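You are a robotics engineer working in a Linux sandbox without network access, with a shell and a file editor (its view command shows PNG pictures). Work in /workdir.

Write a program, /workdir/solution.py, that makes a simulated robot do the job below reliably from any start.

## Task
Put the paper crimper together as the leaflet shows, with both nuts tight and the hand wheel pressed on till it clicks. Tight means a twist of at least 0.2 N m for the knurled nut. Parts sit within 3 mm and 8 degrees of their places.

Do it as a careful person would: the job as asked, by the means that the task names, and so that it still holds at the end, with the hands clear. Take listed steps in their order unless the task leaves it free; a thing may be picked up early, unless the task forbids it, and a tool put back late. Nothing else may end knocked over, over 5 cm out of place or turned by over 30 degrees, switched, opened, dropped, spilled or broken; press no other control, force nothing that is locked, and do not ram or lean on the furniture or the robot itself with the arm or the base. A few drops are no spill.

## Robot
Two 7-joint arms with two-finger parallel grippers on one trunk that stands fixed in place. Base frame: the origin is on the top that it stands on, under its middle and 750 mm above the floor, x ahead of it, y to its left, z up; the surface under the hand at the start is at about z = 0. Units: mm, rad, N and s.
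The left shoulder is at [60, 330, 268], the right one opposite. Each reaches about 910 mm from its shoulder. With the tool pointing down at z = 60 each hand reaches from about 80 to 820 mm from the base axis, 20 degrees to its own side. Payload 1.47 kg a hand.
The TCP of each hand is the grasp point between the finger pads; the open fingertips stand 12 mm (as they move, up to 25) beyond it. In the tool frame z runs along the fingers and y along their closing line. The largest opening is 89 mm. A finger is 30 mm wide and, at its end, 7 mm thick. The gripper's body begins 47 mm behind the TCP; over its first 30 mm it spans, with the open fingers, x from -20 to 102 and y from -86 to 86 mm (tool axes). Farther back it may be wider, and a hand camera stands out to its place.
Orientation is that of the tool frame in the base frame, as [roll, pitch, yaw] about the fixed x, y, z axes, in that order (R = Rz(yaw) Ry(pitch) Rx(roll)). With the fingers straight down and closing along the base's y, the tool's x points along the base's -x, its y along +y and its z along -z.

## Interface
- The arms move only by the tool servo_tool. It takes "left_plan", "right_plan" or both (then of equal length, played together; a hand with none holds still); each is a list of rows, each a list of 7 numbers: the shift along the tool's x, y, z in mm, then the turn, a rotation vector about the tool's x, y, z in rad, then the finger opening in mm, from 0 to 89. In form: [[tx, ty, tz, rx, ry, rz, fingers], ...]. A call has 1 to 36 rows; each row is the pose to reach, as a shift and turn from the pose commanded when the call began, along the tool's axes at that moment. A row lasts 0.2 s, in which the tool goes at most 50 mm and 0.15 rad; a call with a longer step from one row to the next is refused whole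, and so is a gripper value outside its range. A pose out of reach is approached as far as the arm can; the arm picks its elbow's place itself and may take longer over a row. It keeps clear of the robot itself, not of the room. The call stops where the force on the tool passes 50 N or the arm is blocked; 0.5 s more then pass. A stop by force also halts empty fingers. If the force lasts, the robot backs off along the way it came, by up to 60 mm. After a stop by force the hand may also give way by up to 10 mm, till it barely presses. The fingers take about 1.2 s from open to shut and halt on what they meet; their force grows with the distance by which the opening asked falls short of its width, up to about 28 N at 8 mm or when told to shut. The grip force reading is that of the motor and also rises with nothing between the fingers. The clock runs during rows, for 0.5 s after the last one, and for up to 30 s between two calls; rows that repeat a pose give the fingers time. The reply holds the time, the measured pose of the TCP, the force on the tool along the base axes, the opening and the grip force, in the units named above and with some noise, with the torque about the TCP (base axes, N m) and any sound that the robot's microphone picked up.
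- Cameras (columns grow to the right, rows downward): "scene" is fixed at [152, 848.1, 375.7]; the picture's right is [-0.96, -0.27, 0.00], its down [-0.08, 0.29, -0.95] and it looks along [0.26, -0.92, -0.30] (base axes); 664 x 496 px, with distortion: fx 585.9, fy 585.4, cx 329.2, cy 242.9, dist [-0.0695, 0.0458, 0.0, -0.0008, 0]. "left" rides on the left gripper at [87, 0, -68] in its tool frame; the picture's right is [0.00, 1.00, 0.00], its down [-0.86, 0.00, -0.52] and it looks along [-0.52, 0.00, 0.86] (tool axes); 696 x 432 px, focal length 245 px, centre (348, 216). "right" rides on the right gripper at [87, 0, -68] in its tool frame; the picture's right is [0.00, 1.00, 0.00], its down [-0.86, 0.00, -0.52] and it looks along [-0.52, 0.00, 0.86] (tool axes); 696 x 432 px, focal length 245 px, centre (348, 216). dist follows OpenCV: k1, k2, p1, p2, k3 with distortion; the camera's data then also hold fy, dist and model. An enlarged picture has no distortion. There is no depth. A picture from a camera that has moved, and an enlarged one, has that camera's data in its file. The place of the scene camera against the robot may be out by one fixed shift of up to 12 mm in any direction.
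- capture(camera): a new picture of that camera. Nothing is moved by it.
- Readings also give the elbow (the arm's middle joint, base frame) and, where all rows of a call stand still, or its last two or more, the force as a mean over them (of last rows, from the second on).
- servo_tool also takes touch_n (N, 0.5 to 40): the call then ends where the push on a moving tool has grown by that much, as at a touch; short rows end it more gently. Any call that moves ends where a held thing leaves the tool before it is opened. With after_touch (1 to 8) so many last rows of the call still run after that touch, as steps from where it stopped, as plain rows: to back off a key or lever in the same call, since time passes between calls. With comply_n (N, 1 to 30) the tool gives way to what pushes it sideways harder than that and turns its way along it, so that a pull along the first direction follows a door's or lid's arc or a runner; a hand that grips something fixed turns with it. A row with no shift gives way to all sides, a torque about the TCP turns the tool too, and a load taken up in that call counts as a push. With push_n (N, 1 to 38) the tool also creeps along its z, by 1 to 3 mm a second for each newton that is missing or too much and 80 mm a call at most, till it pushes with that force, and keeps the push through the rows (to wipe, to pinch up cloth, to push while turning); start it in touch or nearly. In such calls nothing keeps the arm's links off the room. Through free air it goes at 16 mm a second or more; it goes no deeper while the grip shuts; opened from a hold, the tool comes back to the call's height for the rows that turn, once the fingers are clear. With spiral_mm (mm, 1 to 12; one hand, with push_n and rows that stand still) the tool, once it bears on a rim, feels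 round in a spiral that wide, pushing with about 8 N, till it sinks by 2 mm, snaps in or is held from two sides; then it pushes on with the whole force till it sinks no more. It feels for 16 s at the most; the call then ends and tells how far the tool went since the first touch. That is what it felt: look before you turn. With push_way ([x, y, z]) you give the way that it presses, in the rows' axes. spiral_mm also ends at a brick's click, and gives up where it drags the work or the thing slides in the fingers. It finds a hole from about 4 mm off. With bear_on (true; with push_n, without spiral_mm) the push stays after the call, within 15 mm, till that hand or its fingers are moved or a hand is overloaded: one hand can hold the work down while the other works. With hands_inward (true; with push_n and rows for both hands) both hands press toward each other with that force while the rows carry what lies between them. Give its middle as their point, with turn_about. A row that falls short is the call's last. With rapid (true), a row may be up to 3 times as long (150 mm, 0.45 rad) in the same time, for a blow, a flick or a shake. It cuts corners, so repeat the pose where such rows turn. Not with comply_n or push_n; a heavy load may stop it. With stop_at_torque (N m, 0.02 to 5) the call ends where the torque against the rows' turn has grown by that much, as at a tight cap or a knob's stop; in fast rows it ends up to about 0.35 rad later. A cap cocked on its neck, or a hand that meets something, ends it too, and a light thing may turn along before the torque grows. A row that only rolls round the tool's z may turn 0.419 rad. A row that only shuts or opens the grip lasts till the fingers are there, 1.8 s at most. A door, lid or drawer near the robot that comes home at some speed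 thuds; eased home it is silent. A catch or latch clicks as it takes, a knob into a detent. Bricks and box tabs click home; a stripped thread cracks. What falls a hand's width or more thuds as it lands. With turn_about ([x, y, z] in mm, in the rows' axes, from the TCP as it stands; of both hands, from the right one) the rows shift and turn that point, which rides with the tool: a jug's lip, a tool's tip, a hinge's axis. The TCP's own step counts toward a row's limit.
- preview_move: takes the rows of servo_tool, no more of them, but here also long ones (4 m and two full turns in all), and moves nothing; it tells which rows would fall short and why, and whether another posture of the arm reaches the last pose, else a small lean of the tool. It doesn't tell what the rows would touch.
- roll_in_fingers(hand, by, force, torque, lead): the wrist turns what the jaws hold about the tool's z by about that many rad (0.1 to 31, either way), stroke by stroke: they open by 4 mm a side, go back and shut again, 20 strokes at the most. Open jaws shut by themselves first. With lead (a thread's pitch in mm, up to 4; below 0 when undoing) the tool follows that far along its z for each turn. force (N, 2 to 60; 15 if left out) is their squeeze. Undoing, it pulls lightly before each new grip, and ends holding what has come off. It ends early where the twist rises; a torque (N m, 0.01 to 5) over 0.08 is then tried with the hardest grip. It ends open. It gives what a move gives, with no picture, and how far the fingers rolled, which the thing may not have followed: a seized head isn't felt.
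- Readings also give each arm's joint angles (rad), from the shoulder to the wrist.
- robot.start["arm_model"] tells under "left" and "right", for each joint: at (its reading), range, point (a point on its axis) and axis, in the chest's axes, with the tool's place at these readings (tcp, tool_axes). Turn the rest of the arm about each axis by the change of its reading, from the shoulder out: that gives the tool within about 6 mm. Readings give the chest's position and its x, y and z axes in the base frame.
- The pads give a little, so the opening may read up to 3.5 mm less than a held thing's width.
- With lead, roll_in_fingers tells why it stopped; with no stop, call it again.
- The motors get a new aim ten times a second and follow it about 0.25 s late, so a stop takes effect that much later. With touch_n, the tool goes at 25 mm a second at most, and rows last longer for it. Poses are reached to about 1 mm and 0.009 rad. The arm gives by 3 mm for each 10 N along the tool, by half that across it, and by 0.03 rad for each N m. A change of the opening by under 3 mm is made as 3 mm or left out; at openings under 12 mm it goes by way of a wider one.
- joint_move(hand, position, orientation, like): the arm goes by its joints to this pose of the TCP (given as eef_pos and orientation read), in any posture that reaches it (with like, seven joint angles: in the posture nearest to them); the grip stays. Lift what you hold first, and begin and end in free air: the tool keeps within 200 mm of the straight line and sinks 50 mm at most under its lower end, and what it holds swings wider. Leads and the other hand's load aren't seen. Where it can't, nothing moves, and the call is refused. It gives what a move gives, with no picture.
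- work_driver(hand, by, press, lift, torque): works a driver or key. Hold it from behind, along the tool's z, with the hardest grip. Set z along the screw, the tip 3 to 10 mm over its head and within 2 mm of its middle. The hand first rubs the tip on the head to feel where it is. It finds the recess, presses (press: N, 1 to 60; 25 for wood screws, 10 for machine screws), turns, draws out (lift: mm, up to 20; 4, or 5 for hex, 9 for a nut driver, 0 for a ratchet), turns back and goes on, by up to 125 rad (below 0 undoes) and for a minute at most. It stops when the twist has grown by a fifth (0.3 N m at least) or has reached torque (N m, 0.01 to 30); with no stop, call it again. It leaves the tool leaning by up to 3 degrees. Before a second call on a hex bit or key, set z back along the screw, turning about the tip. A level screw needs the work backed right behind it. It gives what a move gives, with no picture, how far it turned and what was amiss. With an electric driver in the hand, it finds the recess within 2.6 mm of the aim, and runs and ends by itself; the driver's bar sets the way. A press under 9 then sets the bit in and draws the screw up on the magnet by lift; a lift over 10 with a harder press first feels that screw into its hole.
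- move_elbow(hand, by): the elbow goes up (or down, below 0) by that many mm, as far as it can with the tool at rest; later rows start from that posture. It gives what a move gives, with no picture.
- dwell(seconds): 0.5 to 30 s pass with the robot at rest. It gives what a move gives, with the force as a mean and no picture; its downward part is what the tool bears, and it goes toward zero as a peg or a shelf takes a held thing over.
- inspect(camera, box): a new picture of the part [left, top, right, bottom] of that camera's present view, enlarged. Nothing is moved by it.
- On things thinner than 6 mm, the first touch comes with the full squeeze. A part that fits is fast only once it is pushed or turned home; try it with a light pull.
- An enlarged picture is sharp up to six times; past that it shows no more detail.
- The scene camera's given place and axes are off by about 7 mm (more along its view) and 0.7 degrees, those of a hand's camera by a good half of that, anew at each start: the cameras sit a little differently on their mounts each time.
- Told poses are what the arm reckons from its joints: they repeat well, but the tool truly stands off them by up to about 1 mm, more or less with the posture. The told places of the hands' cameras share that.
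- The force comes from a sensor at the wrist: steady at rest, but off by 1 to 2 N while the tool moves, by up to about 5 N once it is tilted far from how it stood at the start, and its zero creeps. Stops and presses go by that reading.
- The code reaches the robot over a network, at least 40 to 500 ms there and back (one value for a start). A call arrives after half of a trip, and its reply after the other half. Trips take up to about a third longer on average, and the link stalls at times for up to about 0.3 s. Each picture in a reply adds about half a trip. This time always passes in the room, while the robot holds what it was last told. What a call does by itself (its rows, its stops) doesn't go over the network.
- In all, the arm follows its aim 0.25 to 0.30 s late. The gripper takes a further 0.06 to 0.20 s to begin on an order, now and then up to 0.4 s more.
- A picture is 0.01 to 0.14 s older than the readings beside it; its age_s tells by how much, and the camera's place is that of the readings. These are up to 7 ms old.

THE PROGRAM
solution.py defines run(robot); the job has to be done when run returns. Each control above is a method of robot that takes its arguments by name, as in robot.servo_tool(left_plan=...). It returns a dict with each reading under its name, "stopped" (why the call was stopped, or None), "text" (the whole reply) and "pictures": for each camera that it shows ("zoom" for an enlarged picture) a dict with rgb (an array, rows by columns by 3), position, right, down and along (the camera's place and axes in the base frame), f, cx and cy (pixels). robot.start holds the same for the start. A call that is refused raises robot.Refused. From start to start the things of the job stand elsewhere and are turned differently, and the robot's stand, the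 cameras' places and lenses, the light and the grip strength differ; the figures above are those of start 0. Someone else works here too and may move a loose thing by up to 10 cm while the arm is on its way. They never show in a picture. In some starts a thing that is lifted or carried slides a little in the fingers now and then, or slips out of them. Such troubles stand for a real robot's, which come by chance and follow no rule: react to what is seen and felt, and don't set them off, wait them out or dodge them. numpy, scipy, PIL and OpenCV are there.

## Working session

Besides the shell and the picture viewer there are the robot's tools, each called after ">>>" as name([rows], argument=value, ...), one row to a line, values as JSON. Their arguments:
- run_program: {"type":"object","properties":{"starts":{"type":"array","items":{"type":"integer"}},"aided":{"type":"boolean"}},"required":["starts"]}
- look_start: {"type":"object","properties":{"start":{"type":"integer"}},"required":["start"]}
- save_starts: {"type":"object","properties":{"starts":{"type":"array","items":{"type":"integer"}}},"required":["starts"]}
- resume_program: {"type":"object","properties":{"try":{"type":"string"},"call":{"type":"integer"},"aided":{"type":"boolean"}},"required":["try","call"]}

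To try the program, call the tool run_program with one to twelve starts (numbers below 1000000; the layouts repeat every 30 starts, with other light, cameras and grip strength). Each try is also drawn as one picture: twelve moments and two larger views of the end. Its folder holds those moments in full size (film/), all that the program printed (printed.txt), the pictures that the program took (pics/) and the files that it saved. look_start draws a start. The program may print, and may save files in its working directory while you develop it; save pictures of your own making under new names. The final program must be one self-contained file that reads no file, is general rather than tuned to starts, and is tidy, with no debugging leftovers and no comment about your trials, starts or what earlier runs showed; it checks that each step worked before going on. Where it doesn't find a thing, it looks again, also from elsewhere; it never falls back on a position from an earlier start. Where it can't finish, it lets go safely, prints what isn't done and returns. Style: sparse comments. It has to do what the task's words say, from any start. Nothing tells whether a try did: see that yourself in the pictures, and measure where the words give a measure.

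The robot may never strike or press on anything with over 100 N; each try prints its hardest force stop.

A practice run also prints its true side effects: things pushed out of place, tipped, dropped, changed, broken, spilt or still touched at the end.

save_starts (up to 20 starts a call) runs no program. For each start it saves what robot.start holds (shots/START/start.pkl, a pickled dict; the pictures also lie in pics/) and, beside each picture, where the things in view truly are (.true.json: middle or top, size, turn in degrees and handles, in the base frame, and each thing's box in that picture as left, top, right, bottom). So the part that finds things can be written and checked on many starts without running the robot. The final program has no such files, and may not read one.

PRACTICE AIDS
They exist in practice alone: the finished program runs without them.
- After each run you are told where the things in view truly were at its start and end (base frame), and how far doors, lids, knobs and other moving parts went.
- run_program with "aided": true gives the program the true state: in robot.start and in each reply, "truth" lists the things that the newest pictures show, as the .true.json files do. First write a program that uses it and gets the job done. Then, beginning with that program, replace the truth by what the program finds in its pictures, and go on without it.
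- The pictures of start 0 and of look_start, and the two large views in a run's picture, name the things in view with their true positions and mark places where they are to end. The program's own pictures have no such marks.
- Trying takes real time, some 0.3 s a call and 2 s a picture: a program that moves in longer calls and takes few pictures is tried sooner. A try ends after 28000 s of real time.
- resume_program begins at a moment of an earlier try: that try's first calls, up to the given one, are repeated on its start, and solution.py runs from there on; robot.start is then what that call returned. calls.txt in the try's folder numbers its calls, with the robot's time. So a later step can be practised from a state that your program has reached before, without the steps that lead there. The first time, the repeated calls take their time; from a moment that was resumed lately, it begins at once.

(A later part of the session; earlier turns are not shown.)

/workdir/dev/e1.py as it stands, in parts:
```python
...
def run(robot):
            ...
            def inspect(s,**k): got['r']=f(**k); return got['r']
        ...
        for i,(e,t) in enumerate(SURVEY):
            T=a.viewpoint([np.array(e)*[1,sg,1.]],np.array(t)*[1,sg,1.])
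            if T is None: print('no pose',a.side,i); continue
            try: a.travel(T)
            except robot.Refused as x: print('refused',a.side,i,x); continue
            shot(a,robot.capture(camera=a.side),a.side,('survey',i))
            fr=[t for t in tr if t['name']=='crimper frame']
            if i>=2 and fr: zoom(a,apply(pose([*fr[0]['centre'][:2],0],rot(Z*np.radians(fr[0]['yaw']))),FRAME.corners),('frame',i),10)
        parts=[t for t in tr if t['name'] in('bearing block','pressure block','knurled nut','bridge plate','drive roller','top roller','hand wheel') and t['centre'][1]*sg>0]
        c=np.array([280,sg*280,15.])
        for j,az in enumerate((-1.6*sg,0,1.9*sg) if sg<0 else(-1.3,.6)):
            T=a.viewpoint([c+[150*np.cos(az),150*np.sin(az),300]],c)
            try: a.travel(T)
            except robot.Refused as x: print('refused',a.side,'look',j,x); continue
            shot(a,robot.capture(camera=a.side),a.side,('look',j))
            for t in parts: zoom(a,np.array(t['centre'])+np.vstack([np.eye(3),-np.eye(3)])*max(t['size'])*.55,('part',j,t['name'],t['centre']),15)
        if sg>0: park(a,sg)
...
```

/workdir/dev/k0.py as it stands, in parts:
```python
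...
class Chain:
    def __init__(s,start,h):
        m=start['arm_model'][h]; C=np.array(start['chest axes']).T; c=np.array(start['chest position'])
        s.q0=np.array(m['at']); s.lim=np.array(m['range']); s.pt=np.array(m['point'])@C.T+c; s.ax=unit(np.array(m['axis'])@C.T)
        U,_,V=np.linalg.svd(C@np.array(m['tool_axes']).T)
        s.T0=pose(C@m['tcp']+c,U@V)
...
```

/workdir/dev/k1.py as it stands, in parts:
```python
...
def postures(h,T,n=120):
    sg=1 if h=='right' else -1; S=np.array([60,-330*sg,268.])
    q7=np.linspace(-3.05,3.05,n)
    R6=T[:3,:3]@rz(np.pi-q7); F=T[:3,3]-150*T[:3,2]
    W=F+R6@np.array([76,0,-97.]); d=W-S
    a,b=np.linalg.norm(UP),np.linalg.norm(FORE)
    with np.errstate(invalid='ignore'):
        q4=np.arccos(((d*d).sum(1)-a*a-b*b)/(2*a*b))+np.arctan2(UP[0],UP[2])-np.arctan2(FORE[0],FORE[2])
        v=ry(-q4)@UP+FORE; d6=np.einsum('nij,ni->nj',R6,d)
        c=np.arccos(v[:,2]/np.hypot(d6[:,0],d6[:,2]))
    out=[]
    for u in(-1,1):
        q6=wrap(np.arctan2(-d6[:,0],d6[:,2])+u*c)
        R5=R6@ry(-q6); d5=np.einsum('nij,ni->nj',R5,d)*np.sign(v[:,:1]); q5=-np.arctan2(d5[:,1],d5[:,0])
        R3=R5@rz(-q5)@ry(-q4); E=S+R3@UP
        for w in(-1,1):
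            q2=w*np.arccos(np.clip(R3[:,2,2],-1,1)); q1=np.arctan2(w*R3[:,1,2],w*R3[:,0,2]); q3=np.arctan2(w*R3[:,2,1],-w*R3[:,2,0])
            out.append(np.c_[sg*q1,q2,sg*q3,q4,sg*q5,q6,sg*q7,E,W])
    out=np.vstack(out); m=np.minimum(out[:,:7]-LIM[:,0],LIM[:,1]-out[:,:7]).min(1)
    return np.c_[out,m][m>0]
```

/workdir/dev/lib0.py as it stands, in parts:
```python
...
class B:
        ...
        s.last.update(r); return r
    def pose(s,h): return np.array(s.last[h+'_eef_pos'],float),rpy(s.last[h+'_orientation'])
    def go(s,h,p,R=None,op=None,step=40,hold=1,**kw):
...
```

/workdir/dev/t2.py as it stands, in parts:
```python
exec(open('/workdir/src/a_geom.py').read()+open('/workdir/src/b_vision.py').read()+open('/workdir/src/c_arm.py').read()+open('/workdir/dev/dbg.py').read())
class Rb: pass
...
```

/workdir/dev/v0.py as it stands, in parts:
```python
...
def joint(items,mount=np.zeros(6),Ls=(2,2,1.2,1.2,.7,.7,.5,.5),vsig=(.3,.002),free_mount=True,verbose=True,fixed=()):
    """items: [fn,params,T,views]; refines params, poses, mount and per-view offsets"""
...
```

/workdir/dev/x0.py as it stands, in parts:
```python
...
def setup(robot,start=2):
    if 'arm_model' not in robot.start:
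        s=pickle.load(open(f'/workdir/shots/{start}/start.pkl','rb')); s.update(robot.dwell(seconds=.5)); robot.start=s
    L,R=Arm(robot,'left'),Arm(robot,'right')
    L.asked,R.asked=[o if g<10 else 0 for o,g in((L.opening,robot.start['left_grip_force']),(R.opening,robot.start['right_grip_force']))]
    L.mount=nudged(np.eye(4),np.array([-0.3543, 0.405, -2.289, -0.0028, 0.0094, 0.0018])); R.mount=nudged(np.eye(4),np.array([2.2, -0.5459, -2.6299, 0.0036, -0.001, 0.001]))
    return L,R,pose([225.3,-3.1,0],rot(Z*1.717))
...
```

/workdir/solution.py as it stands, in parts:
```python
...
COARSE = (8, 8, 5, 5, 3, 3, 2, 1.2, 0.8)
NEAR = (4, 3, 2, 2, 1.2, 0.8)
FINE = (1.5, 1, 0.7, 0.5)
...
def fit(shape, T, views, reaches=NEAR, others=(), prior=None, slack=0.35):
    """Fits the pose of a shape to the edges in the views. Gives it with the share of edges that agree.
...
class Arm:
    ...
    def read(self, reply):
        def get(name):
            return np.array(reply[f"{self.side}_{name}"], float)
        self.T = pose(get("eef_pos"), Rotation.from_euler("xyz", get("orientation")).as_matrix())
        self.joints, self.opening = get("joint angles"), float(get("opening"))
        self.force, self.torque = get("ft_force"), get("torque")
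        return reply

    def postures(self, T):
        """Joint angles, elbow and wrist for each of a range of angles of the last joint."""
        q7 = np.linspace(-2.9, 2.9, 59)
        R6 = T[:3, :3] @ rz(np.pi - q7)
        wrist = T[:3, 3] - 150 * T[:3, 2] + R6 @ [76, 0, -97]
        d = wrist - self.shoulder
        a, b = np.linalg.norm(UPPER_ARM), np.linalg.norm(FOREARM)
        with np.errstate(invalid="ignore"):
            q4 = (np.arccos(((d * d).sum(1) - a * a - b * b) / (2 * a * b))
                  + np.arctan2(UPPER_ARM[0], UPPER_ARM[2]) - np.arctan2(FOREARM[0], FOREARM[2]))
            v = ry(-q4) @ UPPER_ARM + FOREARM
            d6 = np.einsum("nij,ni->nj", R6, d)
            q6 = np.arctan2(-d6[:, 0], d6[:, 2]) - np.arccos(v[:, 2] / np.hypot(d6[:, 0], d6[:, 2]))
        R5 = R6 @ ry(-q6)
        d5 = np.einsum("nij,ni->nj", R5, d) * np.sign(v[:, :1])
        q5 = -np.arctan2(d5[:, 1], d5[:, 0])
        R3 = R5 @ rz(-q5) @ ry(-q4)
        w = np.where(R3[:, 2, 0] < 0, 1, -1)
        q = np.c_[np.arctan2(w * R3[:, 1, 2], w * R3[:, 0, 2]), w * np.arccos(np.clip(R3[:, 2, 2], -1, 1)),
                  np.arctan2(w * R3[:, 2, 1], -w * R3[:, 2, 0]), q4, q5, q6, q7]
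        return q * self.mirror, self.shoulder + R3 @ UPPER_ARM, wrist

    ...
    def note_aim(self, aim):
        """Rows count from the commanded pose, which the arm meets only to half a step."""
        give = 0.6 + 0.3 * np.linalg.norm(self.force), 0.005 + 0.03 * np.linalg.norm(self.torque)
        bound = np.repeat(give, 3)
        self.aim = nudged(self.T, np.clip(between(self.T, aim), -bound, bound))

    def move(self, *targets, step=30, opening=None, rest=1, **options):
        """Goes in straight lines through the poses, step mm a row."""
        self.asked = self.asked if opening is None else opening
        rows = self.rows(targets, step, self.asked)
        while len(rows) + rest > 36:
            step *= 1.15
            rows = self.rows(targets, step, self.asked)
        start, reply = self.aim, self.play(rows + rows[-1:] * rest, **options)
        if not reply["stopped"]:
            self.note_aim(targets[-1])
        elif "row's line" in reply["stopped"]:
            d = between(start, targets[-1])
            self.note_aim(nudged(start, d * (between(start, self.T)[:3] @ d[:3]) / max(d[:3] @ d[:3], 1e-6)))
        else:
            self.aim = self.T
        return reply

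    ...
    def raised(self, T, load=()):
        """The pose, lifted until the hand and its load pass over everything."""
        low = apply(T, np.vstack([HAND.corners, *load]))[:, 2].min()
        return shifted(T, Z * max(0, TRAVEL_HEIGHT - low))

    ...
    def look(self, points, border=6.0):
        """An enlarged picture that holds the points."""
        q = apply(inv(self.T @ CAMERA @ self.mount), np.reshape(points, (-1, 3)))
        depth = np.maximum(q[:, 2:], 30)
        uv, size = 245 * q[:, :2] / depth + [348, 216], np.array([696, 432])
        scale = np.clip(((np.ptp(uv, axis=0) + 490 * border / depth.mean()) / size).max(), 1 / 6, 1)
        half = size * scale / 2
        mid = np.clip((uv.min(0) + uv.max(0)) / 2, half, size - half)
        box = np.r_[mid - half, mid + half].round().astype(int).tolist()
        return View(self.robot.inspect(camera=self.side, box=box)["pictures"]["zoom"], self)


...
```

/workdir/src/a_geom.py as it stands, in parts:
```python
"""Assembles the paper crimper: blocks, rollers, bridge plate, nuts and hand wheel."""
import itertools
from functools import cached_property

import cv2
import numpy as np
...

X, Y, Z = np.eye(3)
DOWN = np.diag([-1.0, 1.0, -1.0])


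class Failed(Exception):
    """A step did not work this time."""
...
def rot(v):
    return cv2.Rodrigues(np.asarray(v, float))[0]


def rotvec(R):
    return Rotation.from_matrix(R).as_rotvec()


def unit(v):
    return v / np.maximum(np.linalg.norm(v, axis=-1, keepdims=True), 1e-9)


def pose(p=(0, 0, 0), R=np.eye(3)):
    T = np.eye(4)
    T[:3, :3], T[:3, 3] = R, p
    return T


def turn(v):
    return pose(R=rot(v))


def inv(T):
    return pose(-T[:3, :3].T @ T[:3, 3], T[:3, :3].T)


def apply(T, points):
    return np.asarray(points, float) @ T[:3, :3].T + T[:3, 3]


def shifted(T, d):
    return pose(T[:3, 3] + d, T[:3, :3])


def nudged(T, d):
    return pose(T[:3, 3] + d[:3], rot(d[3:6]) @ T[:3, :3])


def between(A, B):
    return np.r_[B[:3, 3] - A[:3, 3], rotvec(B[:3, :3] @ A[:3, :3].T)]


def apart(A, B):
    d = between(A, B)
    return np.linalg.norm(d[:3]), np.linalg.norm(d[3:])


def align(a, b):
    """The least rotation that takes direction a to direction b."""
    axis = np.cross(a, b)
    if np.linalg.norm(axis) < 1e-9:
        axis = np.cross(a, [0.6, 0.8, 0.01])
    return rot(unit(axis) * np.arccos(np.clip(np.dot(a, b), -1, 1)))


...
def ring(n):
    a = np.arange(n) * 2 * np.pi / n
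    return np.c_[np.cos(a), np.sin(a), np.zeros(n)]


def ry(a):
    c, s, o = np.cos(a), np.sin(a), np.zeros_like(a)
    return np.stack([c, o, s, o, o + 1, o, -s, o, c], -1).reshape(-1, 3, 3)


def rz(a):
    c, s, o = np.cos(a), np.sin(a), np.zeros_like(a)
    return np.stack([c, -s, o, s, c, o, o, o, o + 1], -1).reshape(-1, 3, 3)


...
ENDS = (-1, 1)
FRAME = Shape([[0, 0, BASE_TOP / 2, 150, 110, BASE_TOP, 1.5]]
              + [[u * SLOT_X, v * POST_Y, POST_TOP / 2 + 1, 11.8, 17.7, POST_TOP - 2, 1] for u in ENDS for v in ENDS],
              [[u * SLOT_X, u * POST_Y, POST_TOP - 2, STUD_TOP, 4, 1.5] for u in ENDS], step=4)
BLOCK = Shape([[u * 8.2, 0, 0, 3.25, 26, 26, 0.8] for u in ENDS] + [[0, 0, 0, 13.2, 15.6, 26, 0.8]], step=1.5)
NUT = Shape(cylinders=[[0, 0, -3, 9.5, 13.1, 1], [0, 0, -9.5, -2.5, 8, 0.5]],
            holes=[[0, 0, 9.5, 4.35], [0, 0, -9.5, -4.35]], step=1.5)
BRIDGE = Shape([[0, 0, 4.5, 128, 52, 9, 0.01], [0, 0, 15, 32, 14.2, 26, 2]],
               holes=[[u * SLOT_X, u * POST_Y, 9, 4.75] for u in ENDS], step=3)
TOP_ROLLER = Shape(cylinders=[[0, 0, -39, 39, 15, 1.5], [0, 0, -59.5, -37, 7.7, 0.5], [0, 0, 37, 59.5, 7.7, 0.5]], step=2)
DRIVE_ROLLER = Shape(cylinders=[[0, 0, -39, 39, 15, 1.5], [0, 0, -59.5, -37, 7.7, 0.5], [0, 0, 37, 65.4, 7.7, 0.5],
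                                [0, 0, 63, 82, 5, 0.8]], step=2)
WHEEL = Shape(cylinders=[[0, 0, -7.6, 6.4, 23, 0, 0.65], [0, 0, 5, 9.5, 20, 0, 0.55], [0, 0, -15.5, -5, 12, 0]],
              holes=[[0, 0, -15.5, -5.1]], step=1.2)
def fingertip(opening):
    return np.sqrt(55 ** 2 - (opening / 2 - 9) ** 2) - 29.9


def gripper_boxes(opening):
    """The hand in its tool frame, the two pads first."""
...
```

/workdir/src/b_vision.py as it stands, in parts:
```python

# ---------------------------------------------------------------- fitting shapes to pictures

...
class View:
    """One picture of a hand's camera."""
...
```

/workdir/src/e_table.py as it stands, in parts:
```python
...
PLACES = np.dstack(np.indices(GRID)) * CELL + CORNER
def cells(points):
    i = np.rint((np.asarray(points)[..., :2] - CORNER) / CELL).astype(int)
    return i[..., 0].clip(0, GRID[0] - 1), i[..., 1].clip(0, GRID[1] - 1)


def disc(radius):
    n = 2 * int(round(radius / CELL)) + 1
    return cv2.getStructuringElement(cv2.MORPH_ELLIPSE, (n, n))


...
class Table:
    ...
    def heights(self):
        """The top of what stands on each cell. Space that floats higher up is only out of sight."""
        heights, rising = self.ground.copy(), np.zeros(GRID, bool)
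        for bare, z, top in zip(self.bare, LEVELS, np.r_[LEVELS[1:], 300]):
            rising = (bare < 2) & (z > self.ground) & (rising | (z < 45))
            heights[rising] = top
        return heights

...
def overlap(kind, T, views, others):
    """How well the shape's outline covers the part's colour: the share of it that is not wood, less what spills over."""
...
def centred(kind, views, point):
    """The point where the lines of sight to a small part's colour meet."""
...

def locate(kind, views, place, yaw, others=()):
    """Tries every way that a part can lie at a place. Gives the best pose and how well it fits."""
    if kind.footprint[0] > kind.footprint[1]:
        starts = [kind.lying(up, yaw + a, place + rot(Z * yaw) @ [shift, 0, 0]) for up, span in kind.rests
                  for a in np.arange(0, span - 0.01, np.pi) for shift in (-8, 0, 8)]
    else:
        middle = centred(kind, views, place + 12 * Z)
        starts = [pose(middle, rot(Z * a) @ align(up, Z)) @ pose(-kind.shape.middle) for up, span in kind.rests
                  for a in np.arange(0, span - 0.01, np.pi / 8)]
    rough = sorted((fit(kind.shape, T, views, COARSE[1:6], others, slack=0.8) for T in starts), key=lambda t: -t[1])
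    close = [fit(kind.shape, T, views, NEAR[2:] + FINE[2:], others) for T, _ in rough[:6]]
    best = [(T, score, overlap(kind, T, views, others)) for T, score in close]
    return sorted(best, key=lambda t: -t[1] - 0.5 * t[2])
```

```bash
cd /workdir && python3 - <<'EOF'
s=open('src/a_geom.py').read()
s=s.replace('import itertools\nfrom functools import cached_property\n','import itertools\nfrom collections import namedtuple\nfrom functools import cache, cached_property\n')
s=s.replace("X, Y, Z = np.eye(3)\n","X, Y, Z = np.eye(3)\nFULL = 2 * np.pi\n")
s+='''

def skin(boxes, step):
    """Points on the faces of boxes."""
    points = [np.zeros((0, 3))]
    for box in boxes:
        grid = np.array(list(itertools.product(*(np.linspace(-1, 1, int(size / step + 1.9)) for size in box[3:6]))))
        points.append(box[:3] + grid[np.abs(grid).max(1) == 1] * box[3:6] / 2)
    return np.vstack(points)
'''
open('src/a_geom.py','w').write(s)
EOF
cat > src/c_arm.py <<'EOF'


# ---------------------------------------------------------------- the arms

CAMERA = pose([86.6, 0, -67.5], np.c_[Y, [-0.856, 0, -0.517], [-0.517, 0, 0.856]])
UPPER_ARM, FOREARM = np.array([52.5, 0, 293]), np.array([-77.5, 0, 342.5])
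HAND = skin(gripper_boxes(45), 18)
TRAVEL_HEIGHT = 195
MOST_STRAIN = 1.45

Posture = namedtuple("Posture", "strain joints elbow wrist")


class Arm:
    def __init__(self, robot, side):
        self.robot, self.side = robot, side
        model = robot.start["arm_model"][side]
        self.limits = np.array(model["range"])
        self.shoulder = np.array(robot.start["chest position"]) + model["point"][0]
        self.outward = np.array([1, np.sign(self.shoulder[1]), 1])
        self.mirror = np.where(np.arange(7) % 2, 1, np.sign(model["axis"][0][2]))
        self.mount, self.tint = np.eye(4), None
        self.read(robot.start)
        self.aim, self.asked = self.T, 89.0
        self.kind, self.width, self.held = None, 0.0, None
        self.parked = False

    def read(self, reply):
        def get(name):
            return np.array(reply[f"{self.side}_{name}"], float)
        self.T = pose(get("eef_pos"), Rotation.from_euler("xyz", get("orientation")).as_matrix())
        self.joints, self.opening = get("joint angles"), float(get("opening"))
        self.force, self.torque = get("ft_force"), get("torque")
        return reply

    def postures(self, T):
        """Joint angles, elbow and wrist for each of a range of angles of the last joint."""
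        q7 = np.linspace(-2.9, 2.9, 59)
        R6 = T[:3, :3] @ rz(np.pi - q7)
        wrist = T[:3, 3] - 150 * T[:3, 2] + R6 @ [76, 0, -97]
        d = wrist - self.shoulder
        a, b = np.linalg.norm(UPPER_ARM), np.linalg.norm(FOREARM)
        with np.errstate(invalid="ignore"):
            q4 = (np.arccos(((d * d).sum(1) - a * a - b * b) / (2 * a * b))
                  + np.arctan2(UPPER_ARM[0], UPPER_ARM[2]) - np.arctan2(FOREARM[0], FOREARM[2]))
            v = ry(-q4) @ UPPER_ARM + FOREARM
            d6 = np.einsum("nij,ni->nj", R6, d)
            q6 = np.arctan2(-d6[:, 0], d6[:, 2]) - np.arccos(v[:, 2] / np.hypot(d6[:, 0], d6[:, 2]))
        R5 = R6 @ ry(-q6)
        d5 = np.einsum("nij,ni->nj", R5, d) * np.sign(v[:, :1])
        q5 = -np.arctan2(d5[:, 1], d5[:, 0])
        R3 = R5 @ rz(-q5) @ ry(-q4)
        w = np.where(R3[:, 2, 0] < 0, 1, -1)
        q = np.c_[np.arctan2(w * R3[:, 1, 2], w * R3[:, 0, 2]), w * np.arccos(np.clip(R3[:, 2, 2], -1, 1)),
                  np.arctan2(w * R3[:, 2, 1], -w * R3[:, 2, 0]), q4, q5, q6, q7]
        return q * self.mirror, self.shoulder + R3 @ UPPER_ARM, wrist

    def crowded(self, T):
        """Whether the hand comes too near to the arms' columns or the mast between them."""
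        x, y, z = apply(T, HAND).T
        column = np.hypot(x - self.shoulder[0], np.abs(y) - abs(self.shoulder[1])) < 90 + 12 * (z < 45)
        return (column | (np.hypot(x, y) < 70)).any()

    def posture(self, T):
        """The easiest posture for a pose. Its strain is infinite where there is none."""
        q, elbow, wrist = self.postures(T)
        room = np.minimum(q - self.limits[:, 0], self.limits[:, 1] - q).min(1)
        strain = (4 * np.maximum(0.3 - room, 0) + np.maximum(540 - elbow[:, 2], 0) / 150
                  + 0.3 * np.abs(q[:, 4]) + 2 * np.maximum(0.5 - q[:, 5], 0))
        strain[~((room > 0.03) & (q[:, 5] > 0.15) & (elbow[:, 2] > 300) & (wrist[:, 2] > 130))] = np.inf
        i = strain.argmin()
        return Posture(np.inf if self.crowded(T) else strain[i], q[i], elbow[i], wrist[i])

    def rows(self, targets, steps):
        rows, last, back = [], self.aim, inv(self.aim)
        for target, step in zip(targets, steps):
            d = between(last, target)
            n = max(1, int(np.ceil(max(np.linalg.norm(d[:3]) / step, np.linalg.norm(d[3:]) / 0.13))))
            for k in range(1, n + 1):
                T = back @ nudged(last, d * k / n)
                rows.append([*map(float, T[:3, 3]), *map(float, rotvec(T[:3, :3])), self.asked])
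            last = target
        return rows

    def play(self, rows, **options):
        return self.read(self.robot.servo_tool(**{self.side + "_plan": rows}, **options))

    def note_aim(self, aim):
        """Rows count from the commanded pose, which the arm meets only to half a step."""
        give = 0.6 + 0.3 * np.linalg.norm(self.force), 0.005 + 0.03 * np.linalg.norm(self.torque)
        bound = np.repeat(give, 3)
        self.aim = nudged(self.T, np.clip(between(self.T, aim), -bound, bound))

    def check_load(self):
        if self.kind and self.opening < self.width - 5:
            name, self.kind = self.kind.name, None
            raise Failed(f"the {name} left the fingers")

    def move(self, *targets, step=30, **options):
        """Goes in straight lines through the poses, step mm a row. Tells whether nothing stopped it."""
        steps = np.broadcast_to(step, len(targets)).astype(float)
        while len(rows := self.rows(targets, steps)) > 35 and steps.min() < 45:
            steps = np.minimum(steps * 1.1, 45)
        start, stopped = self.aim, self.play(rows + rows[-1:], **options)["stopped"]
        if not stopped:
            self.note_aim(targets[-1])
        elif "row's line" in stopped:
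            d = between(start, targets[-1])
            self.note_aim(nudged(start, d * (between(start, self.T)[:3] @ d[:3]) / max(d[:3] @ d[:3], 1e-6)))
        else:
            self.aim = self.T
        self.check_load()
        return not stopped

    def reach(self, T, step=30):
        self.move(T, step=step)
        shift, angle = apart(self.T, T)
        if shift > 3 or angle > 0.04:
            raise Failed(f"the {self.side} hand fell short")

    def grip(self, opening):
        self.asked = float(np.clip(opening, 0, 89))
        self.kind = self.kind if opening == 0 else None
        self.play([[0.0] * 6 + [self.asked]] * 3)

    def spin(self, angle, lead=0.0, **options):
        """Rolls the tool about its own axis, advancing by lead in a turn."""
        n = int(abs(angle) / 0.41) + 1
        rows = [[0.0, 0.0, float(lead * a / FULL), 0.0, 0.0, float(a), self.asked] for a in np.linspace(0, angle, n + 1)[1:]]
        aim, stopped = self.aim, self.play(rows, **options)["stopped"]
        self.note_aim(self.T if stopped else aim @ pose(Z * lead * angle / FULL, rot(Z * angle)))
        return not stopped

    def raised(self, T):
        """The pose, lifted until the hand and its load pass over everything."""
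        points = np.vstack([HAND, apply(self.held, self.kind.shape.corners)]) if self.kind else HAND
        return shifted(T, Z * max(0, TRAVEL_HEIGHT - apply(T, points)[:, 2].min()))

    def rise(self):
        up = self.raised(self.aim)
        if up[2, 3] > self.aim[2, 3] + 5:
            self.move(up, step=40)

    def travel(self, T):
        """Goes up, and over to above the pose."""
        self.rise()
        self.parked, over, posture = False, self.raised(T), self.posture(T)
        like = posture.joints if posture.strain < np.inf else self.joints
        angles = Rotation.from_matrix(over[:3, :3]).as_euler("xyz")
        try:
            self.read(self.robot.joint_move(hand=self.side, position=over[:3, 3].tolist(),
                                            orientation=angles.tolist(), like=like.tolist()))
        except self.robot.Refused:
            raise Failed(f"the {self.side} arm has no way to its goal") from None
        self.note_aim(over)
        self.check_load()
        if apart(self.T, over)[0] > 5:
            raise Failed(f"the {self.side} arm stopped on its way")

    def face(self, eyes, target):
        """Brings the camera to one of the eyes, looking at the target. Tells whether it got there."""
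        options = []
        for eye, roll in itertools.product(eyes, np.arange(16) * FULL / 16):
            T = self.raised(pose(eye, align(Z, unit(target - eye)) @ rot(Z * roll)) @ inv(CAMERA))
            posture = self.posture(T)
            if T[2, 2] < -0.6 and posture.strain < 2:
                options.append((posture.strain + 2.5 * T[2, 2] + 0.05 * np.abs(posture.joints - self.joints).max(), T))
        for _, T in sorted(options, key=lambda option: option[0])[:12:3]:
            try:
                self.travel(T)
                return True
            except Failed:
                continue
        return False

    def park(self):
        if not self.parked:
            self.parked = self.face([self.outward * [250, y, 420] for y in (560, 520)], self.outward * [280, 430, 0])

    def capture(self):
        return View(self.robot.capture(camera=self.side)["pictures"][self.side], self)

    def look(self, points, border=8.0):
        """An enlarged picture that holds the points."""
        q = apply(inv(self.T @ CAMERA @ self.mount), np.reshape(points, (-1, 3)))
        depth = np.maximum(q[:, 2:], 30)
        uv, size = 245 * q[:, :2] / depth + [348, 216], np.array([696, 432])
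        scale = np.clip(((np.ptp(uv, axis=0) + 490 * border / depth.mean()) / size).max(), 1 / 6, 1)
        half = size * scale / 2
        mid = np.clip((uv.min(0) + uv.max(0)) / 2, half, size - half)
        box = np.r_[mid - half, mid + half].round().astype(int).tolist()
        return View(self.robot.inspect(camera=self.side, box=box)["pictures"]["zoom"], self)
EOF
cat > src/d_parts.py <<'EOF'


# ---------------------------------------------------------------- the parts

class Kind:
    """A kind of part.
    footprint: its length and width from above.
    rests: the ways it can lie, handiest first, each as its upward direction and the turn after which it looks the same.
    pinches: the closing direction, the width and the points that the pads can bear on.
    spins: the turns that leave it the same.
    drop: how far it may slide down to its seat once let go."""

    def __init__(self, name, shape, colour, footprint, rests, pinches, spins, drop=1.0):
        self.name, self.shape, self.colour, self.footprint = name, shape, colour, footprint
        self.rests, self.pinches, self.drop = rests, pinches, drop
        self.spins = [turn(v) for v in spins]

    def standing(self, R, ground):
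        middle = R @ self.shape.middle
        return pose(ground - [middle[0], middle[1], (self.shape.corners @ R[2]).min()], R)

    def tidied(self, T):
        """A smooth round part's turn about its axis is free: choose the one with its y axis level."""
        across = np.cross(Z, T[:3, 2])
        if len(self.spins) <= 12 or np.linalg.norm(across) < 1e-3:
            return T
        return pose(T[:3, 3], np.c_[np.cross(unit(across), T[:3, 2]), unit(across), T[:3, 2]])


def tipped(degrees):
    return rot(Y * np.radians(degrees)) @ Z


def around(n):
    return [Z * FULL * k / n for k in range(n)]


def patch(middle, a, b):
    u, v = np.meshgrid(np.linspace(-1, 1, 9), np.linspace(-1, 1, 9))
    return middle + np.outer(u, a) + np.outer(v, b)


def diameters(n, width, points, first=0.0):
    return [(R @ Y, width, points @ R.T) for R in rz(first + np.arange(n) * np.pi / n)]


def block(name, colour, drop):
    def flanges(way):
        return np.vstack([patch(u * 8.2 * X, 0.8 * X, 12 * way) for u in ENDS])
    pinches = [(X, 19.6, patch(0, 12 * Y, 12 * Z)), (Y, 26, flanges(Z)), (Z, 26, flanges(Y))]
    return Kind(name, BLOCK, colour, (22, 22), [(Z, np.pi), (Y, np.pi), (X, np.pi)], pinches,
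                [0 * X, np.pi * X, np.pi * Y, np.pi * Z], drop)


ROLLER_PINCHES = diameters(18, 29, patch(0, 4 * X, 14 * Z))
BASE = Kind("frame", FRAME, TEAL, (150, 110), [(Z, np.pi)], [], around(2))
BEARING_BLOCK = block("bearing block", BRASS, 50)
PRESSURE_BLOCK = block("pressure block", BLACK, 5)
DRIVE = Kind("drive roller", DRIVE_ROLLER, STEEL, (120, 24), [(X, FULL)], ROLLER_PINCHES, around(36))
IDLER = Kind("top roller", TOP_ROLLER, PINK, (78, 28), [(X, np.pi)], ROLLER_PINCHES, around(36))
PLATE = Kind("bridge plate", BRIDGE, TEAL, (128, 52), [(Z, np.pi), (Y, FULL), (-Z, np.pi)],
             [(Y, 14.2, patch(19 * Z, 14 * X, 7 * Z)), (X, 32, patch(19 * Z, 5 * Y, 7 * Z))], around(2))
KNURLED_NUT = Kind("nut", NUT, STEEL, (22, 22), [(Z, 0.1), (X, FULL), (-Z, 0.1), (tipped(53), FULL)],
                   diameters(12, 26.4, patch(3.25 * Z, 2 * X, 5.25 * Z)), around(24))
HAND_WHEEL = Kind("hand wheel", WHEEL, MAGENTA, (40, 40), [(Z, FULL / 12), (X, FULL), (-Z, FULL / 12), (tipped(36), FULL)],
                  diameters(6, 45, patch(-0.6 * Z, 7 * X, 6.5 * Z), FULL / 24), around(12))
KINDS = [BEARING_BLOCK, PRESSURE_BLOCK, DRIVE, IDLER, PLATE, KNURLED_NUT, HAND_WHEEL]
EOF
python3 - <<'EOF'
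s=open('/workdir/src/e_table.py').read()
a=s.index('def locate')
s=s[:a]+'''def locate(kind, views, place, yaw, ground, others=()):
    """Tries every way that a part can lie at a place. Gives the best pose and how well it fits."""
    if kind.footprint[0] > kind.footprint[1]:
        turns, shifts = np.pi, [rot(Z * yaw) @ X * d for d in (-8, 0, 8)]
    else:
        turns, shifts = np.pi / 8, [0]
        place = centred(kind, views, np.r_[place, ground[cells(place)] + 12])[:2]
    foot = np.r_[place, ground[cells(place + 6 * ring(8)[:, :2])].mean()]
    starts = [kind.standing(rot(Z * (yaw + a)) @ align(up, Z), foot + shift) for up, span in kind.rests
              for a in np.arange(0, span - 0.01, turns) for shift in shifts]
    rough = sorted((fit(kind.shape, T, views, COARSE[1:6], others, slack=0.8) for T in starts), key=lambda t: -t[1])
    close = [fit(kind.shape, T, views, NEAR[2:] + FINE[2:], others) for T, _ in rough[:6]]
    T, score = max(close, key=lambda t: t[1] + 0.5 * overlap(kind, t[0], views, others))
    T = kind.tidied(T)
    up = max((spin[:3, :3] @ up for up, _ in kind.rests for spin in kind.spins), key=lambda up: T[2, :3] @ up)
    if T[2, :3] @ up > 0.988:
        flat = pose(T[:3, 3], align(T[:3, :3] @ up, Z) @ T[:3, :3])
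        flat, again = fit(kind.shape, flat, views, FINE, others, (flat, np.eye(3), [5, 5, 5, 1e-4, 1e-4, 1]))
        if again > score - 0.04:
            T, score = kind.tidied(flat), again
    return T, score * (overlap(kind, T, views, others) > 0.2)
'''
open('/workdir/src/e_table.py','w').write(s)
EOF
cat > src/f_plan.py <<'EOF'


# ---------------------------------------------------------------- choosing grasps

Grasp = namedtuple("Grasp", "R origins costs width")
Goal = namedtuple("Goal", "T cost drop seat")
Plan = namedtuple("Plan", "cost arm tool width gap goal")

GAPS = np.array([13.0, 7.0])
BODY = skin(gripper_boxes(20)[8:], 11)
LEAST_UPRIGHT = 0.47


@cache
def finger_points(width, gap):
    return np.vstack([skin(gripper_boxes(width + gap)[:8], 5), skin(gripper_boxes(width)[:2], 5)])


def grasps(kind, T):
    """Each turn of the tool that can take the part, with the places for it, in the part's axes."""
    up, faces = T[2, :3], skin(kind.shape.boxes, 4)
    for across, width, points in kind.pinches:
        if abs(across @ up) > 0.55:
            continue
        tip, middle = fingertip(width), points.mean(0)
        shoulders = faces[np.abs(faces @ across) > width / 2 + 1] - middle
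        offsets = np.array([[x, 0, tip - depth] for x in (-9, -4.5, 0, 4.5, 9) for depth in range(-7, 15, 2)])
        for side, lean in itertools.product(ENDS, np.radians(np.arange(-60, 61, 7.5))):
            along = rot(across * lean) @ unit(across * (across @ up) - up)
            R = np.c_[np.cross(side * across, along), side * across, along]
            x, _, z = np.moveaxis((points - middle) @ R + offsets[:, None], 2, 0)
            covered = (np.abs(x) < 14) & (z < tip - 1.5)
            count = covered.sum(1) + 1e-9
            spread = sum((v * v * covered).sum(1) / count - ((v * covered).sum(1) / count) ** 2 for v in (x, z))
            x, y, z = np.moveaxis(shoulders @ R + offsets[:, None], 2, 0)
            struck = ((np.abs(x) < 17.5) & (np.abs(y) < width / 2 + 20) & (z < tip + 2)).any(1)
            rear = ((kind.shape.corners - middle) @ along).min() + offsets[:, 2]
            good = (count > 0.25 * len(points)) & (spread > 2.3 ** 2) & ~struck & (rear > -42)
            costs = 1.2 * (1 - count / len(points)) + 0.012 * np.abs(offsets[:, 0]) + 0.01 * np.abs(tip - 9 - offsets[:, 2])
            if good.any() and along @ up < -LEAST_UPRIGHT:
                yield Grasp(R, middle - offsets[good] @ R.T, costs[good], width)


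class Room:
    """Judges poses of the hand against the heights of what stands on the table."""

    def __init__(self, heights, spurned=()):
        self.heights, self.spurned, self.known = heights, spurned, {}
        self.wider = {r: cv2.dilate(heights, disc(r)) for r in (4, 8, 16, 50)}

    def dips(self, R, origins, points, *maps):
        """For each map and origin, how far the points reach below the heights."""
        points = points @ R.T
        rough = points + origins.mean(0)
        points = points[self.wider[50][cells(rough)] > rough[:, 2] - 30] + origins[:, None]
        where = cells(points)
        return [(heights[where] - points[..., 2]).max(1, initial=-30) for heights in maps]

    def strain(self, arm, T):
        posture = arm.posture(T)
        if posture.strain > MOST_STRAIN:
            return np.inf
        links = np.vstack([np.linspace(T[:3, 3] - 247 * T[:3, 2], posture.wrist, 3), np.linspace(posture.wrist, posture.elbow, 8)])
        high = arm.posture(arm.raised(T)).strain
        if (self.wider[50][cells(links)] > links[:, 2] - 55).any() or high > MOST_STRAIN + 0.5:
            return np.inf
        return max(posture.strain, high - 0.3) + 4 * sum(apart(T, P) < (20, 0) and apart(T, P)[1] < 0.35 for P in self.spurned)

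    def costs(self, arm, grasp, T, gap, drop=0.0):
        """What it costs to have the part at T with each place of the grasp, and how far above T it must stay."""
        R, origins = T[:3, :3] @ grasp.R, apply(T, grasp.origins)
        key = (arm.side, (R.round(3) + 0).tobytes(), (origins.round(1) + 0).tobytes(), gap, drop)
        if key not in self.known:
            self.known[key] = np.full(len(origins), np.inf), np.zeros(len(origins))
            strain = self.strain(arm, pose(origins[grasp.costs.argmin()], R))
            if strain < np.inf:
                tips, tips_wide = self.dips(R, origins, finger_points(grasp.width, gap), self.heights, self.wider[4])
                body, body_wide = self.dips(R, origins, BODY, self.wider[8], self.wider[16])
                lift = np.maximum(np.maximum(tips + 1.5, body + 4), 0)
                tight = np.clip(tips_wide + 4 - lift, 0, 6) * 0.12 + np.clip(body_wide + 10 - lift, 0, 10) * 0.04
                near = np.array([arm.crowded(pose(p, R)) for p in origins]) if origins[0, 0] < 260 else False
                cost = strain + tight + 0.5 * np.arccos(np.clip(-R[2, 2], -1, 1)) + abs(R[2, 1]) + 0.02 * lift
                self.known[key] = np.where((lift > drop) | near, np.inf, cost), lift
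        return self.known[key]

    def search(self, arms, kind, T, goals):
        """The cheapest way to take the part at T to one of the goals, or None."""
        turns = np.array([goal.T[2, :3] for goal in goals])
        prices = np.array([goal.cost for goal in goals])
        leads = []
        for grasp, arm in itertools.product(grasps(kind, T), arms):
            _, level, upright = (turns @ grasp.R).T
            fitting = np.flatnonzero((upright < -LEAST_UPRIGHT) & (np.abs(level) < 0.55))
            if len(fitting):
                picks = np.array([self.costs(arm, grasp, T, gap)[0] + 0.04 * (GAPS[0] - gap) for gap in GAPS]) + grasp.costs
                bounds = picks.min() + prices + 0.5 * np.arccos(np.clip(-upright, -1, 1)) + np.abs(level)
                leads += [(bounds[i], arm, grasp, picks, goals[i]) for i in fitting if bounds[i] < np.inf]
        best = None
        for bound, arm, grasp, picks, goal in sorted(leads, key=lambda lead: lead[0])[:5000]:
            if best and bound > best.cost:
                break
            total = picks + self.costs(arm, grasp, goal.T, GAPS[1], goal.drop)[0] + goal.cost
            g, i = np.unravel_index(total.argmin(), total.shape)
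            if total[g, i] < (best.cost if best else np.inf):
                best = Plan(total[g, i], arm, pose(grasp.origins[i], grasp.R), grasp.width, GAPS[g], goal)
        return best

    def best_goal(self, arm, goals):
        """The easiest goal for the part as the arm holds it, and how far above it the part must be let go."""
        tool = inv(arm.held)
        grasp, options = Grasp(tool[:3, :3], tool[None, :3, 3], np.zeros(1), arm.width), []
        for goal in goals:
            if (goal.T @ tool)[2, 2] < 0.07 - LEAST_UPRIGHT:
                cost, lift = self.costs(arm, grasp, goal.T, GAPS[1], goal.drop + 3)
                options.append((cost[0] + goal.cost + 0.3 * apart(arm.T, goal.T @ tool)[1], goal, lift[0]))
        cost, goal, lift = min(options, key=lambda option: option[0], default=(np.inf, None, 0))
        if cost == np.inf:
            raise Failed(f"the {arm.kind.name} can't be placed as it is held")
        return goal, lift

    def clearings(self, ground, near):
        """Up to three free, flat places within easy reach."""
        flat = (self.heights <= ground) & (cv2.morphologyEx(ground, cv2.MORPH_GRADIENT, disc(2)) == 0)
        space = ndimage.distance_transform_edt(flat) * CELL
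        free = ndimage.distance_transform_edt(self.heights <= ground) * CELL
        cost = (np.maximum(90 - free, 0) + 0.1 * np.linalg.norm(PLACES - near, axis=2)
                + 0.3 * np.abs(PLACES[..., 0] - 320) + 0.3 * np.maximum(np.abs(PLACES[..., 1]) - 300, 0))
        cost[(space < 30) | (PLACES[..., 0] < 220) | (PLACES[..., 0] > 450)] = np.inf
        places = []
        while len(places) < 3 and cost.min() < np.inf:
            i = np.unravel_index(cost.argmin(), GRID)
            places.append((np.r_[PLACES[i], ground[i]], cost[i] / 60))
            cost[np.linalg.norm(PLACES - PLACES[i], axis=2) < 70] = np.inf
        return places


def resting_goals(kind, places):
    """The ways to set a part down, the handier the cheaper."""
    turns = {}
    for rank, (up, _) in enumerate(kind.rests[:3]):
        for R, spin in itertools.product(rz(np.arange(24) * FULL / 24), kind.spins):
            R = R @ align(up, Z) @ spin[:3, :3]
            turns[(R.round(2) + 0).tobytes()] = rank, R
    return [Goal(kind.standing(R, place), 1.5 * rank + cost, 0.0, None) for rank, R in turns.values() for place, cost in places]
EOF
```

```text
(no output)
```

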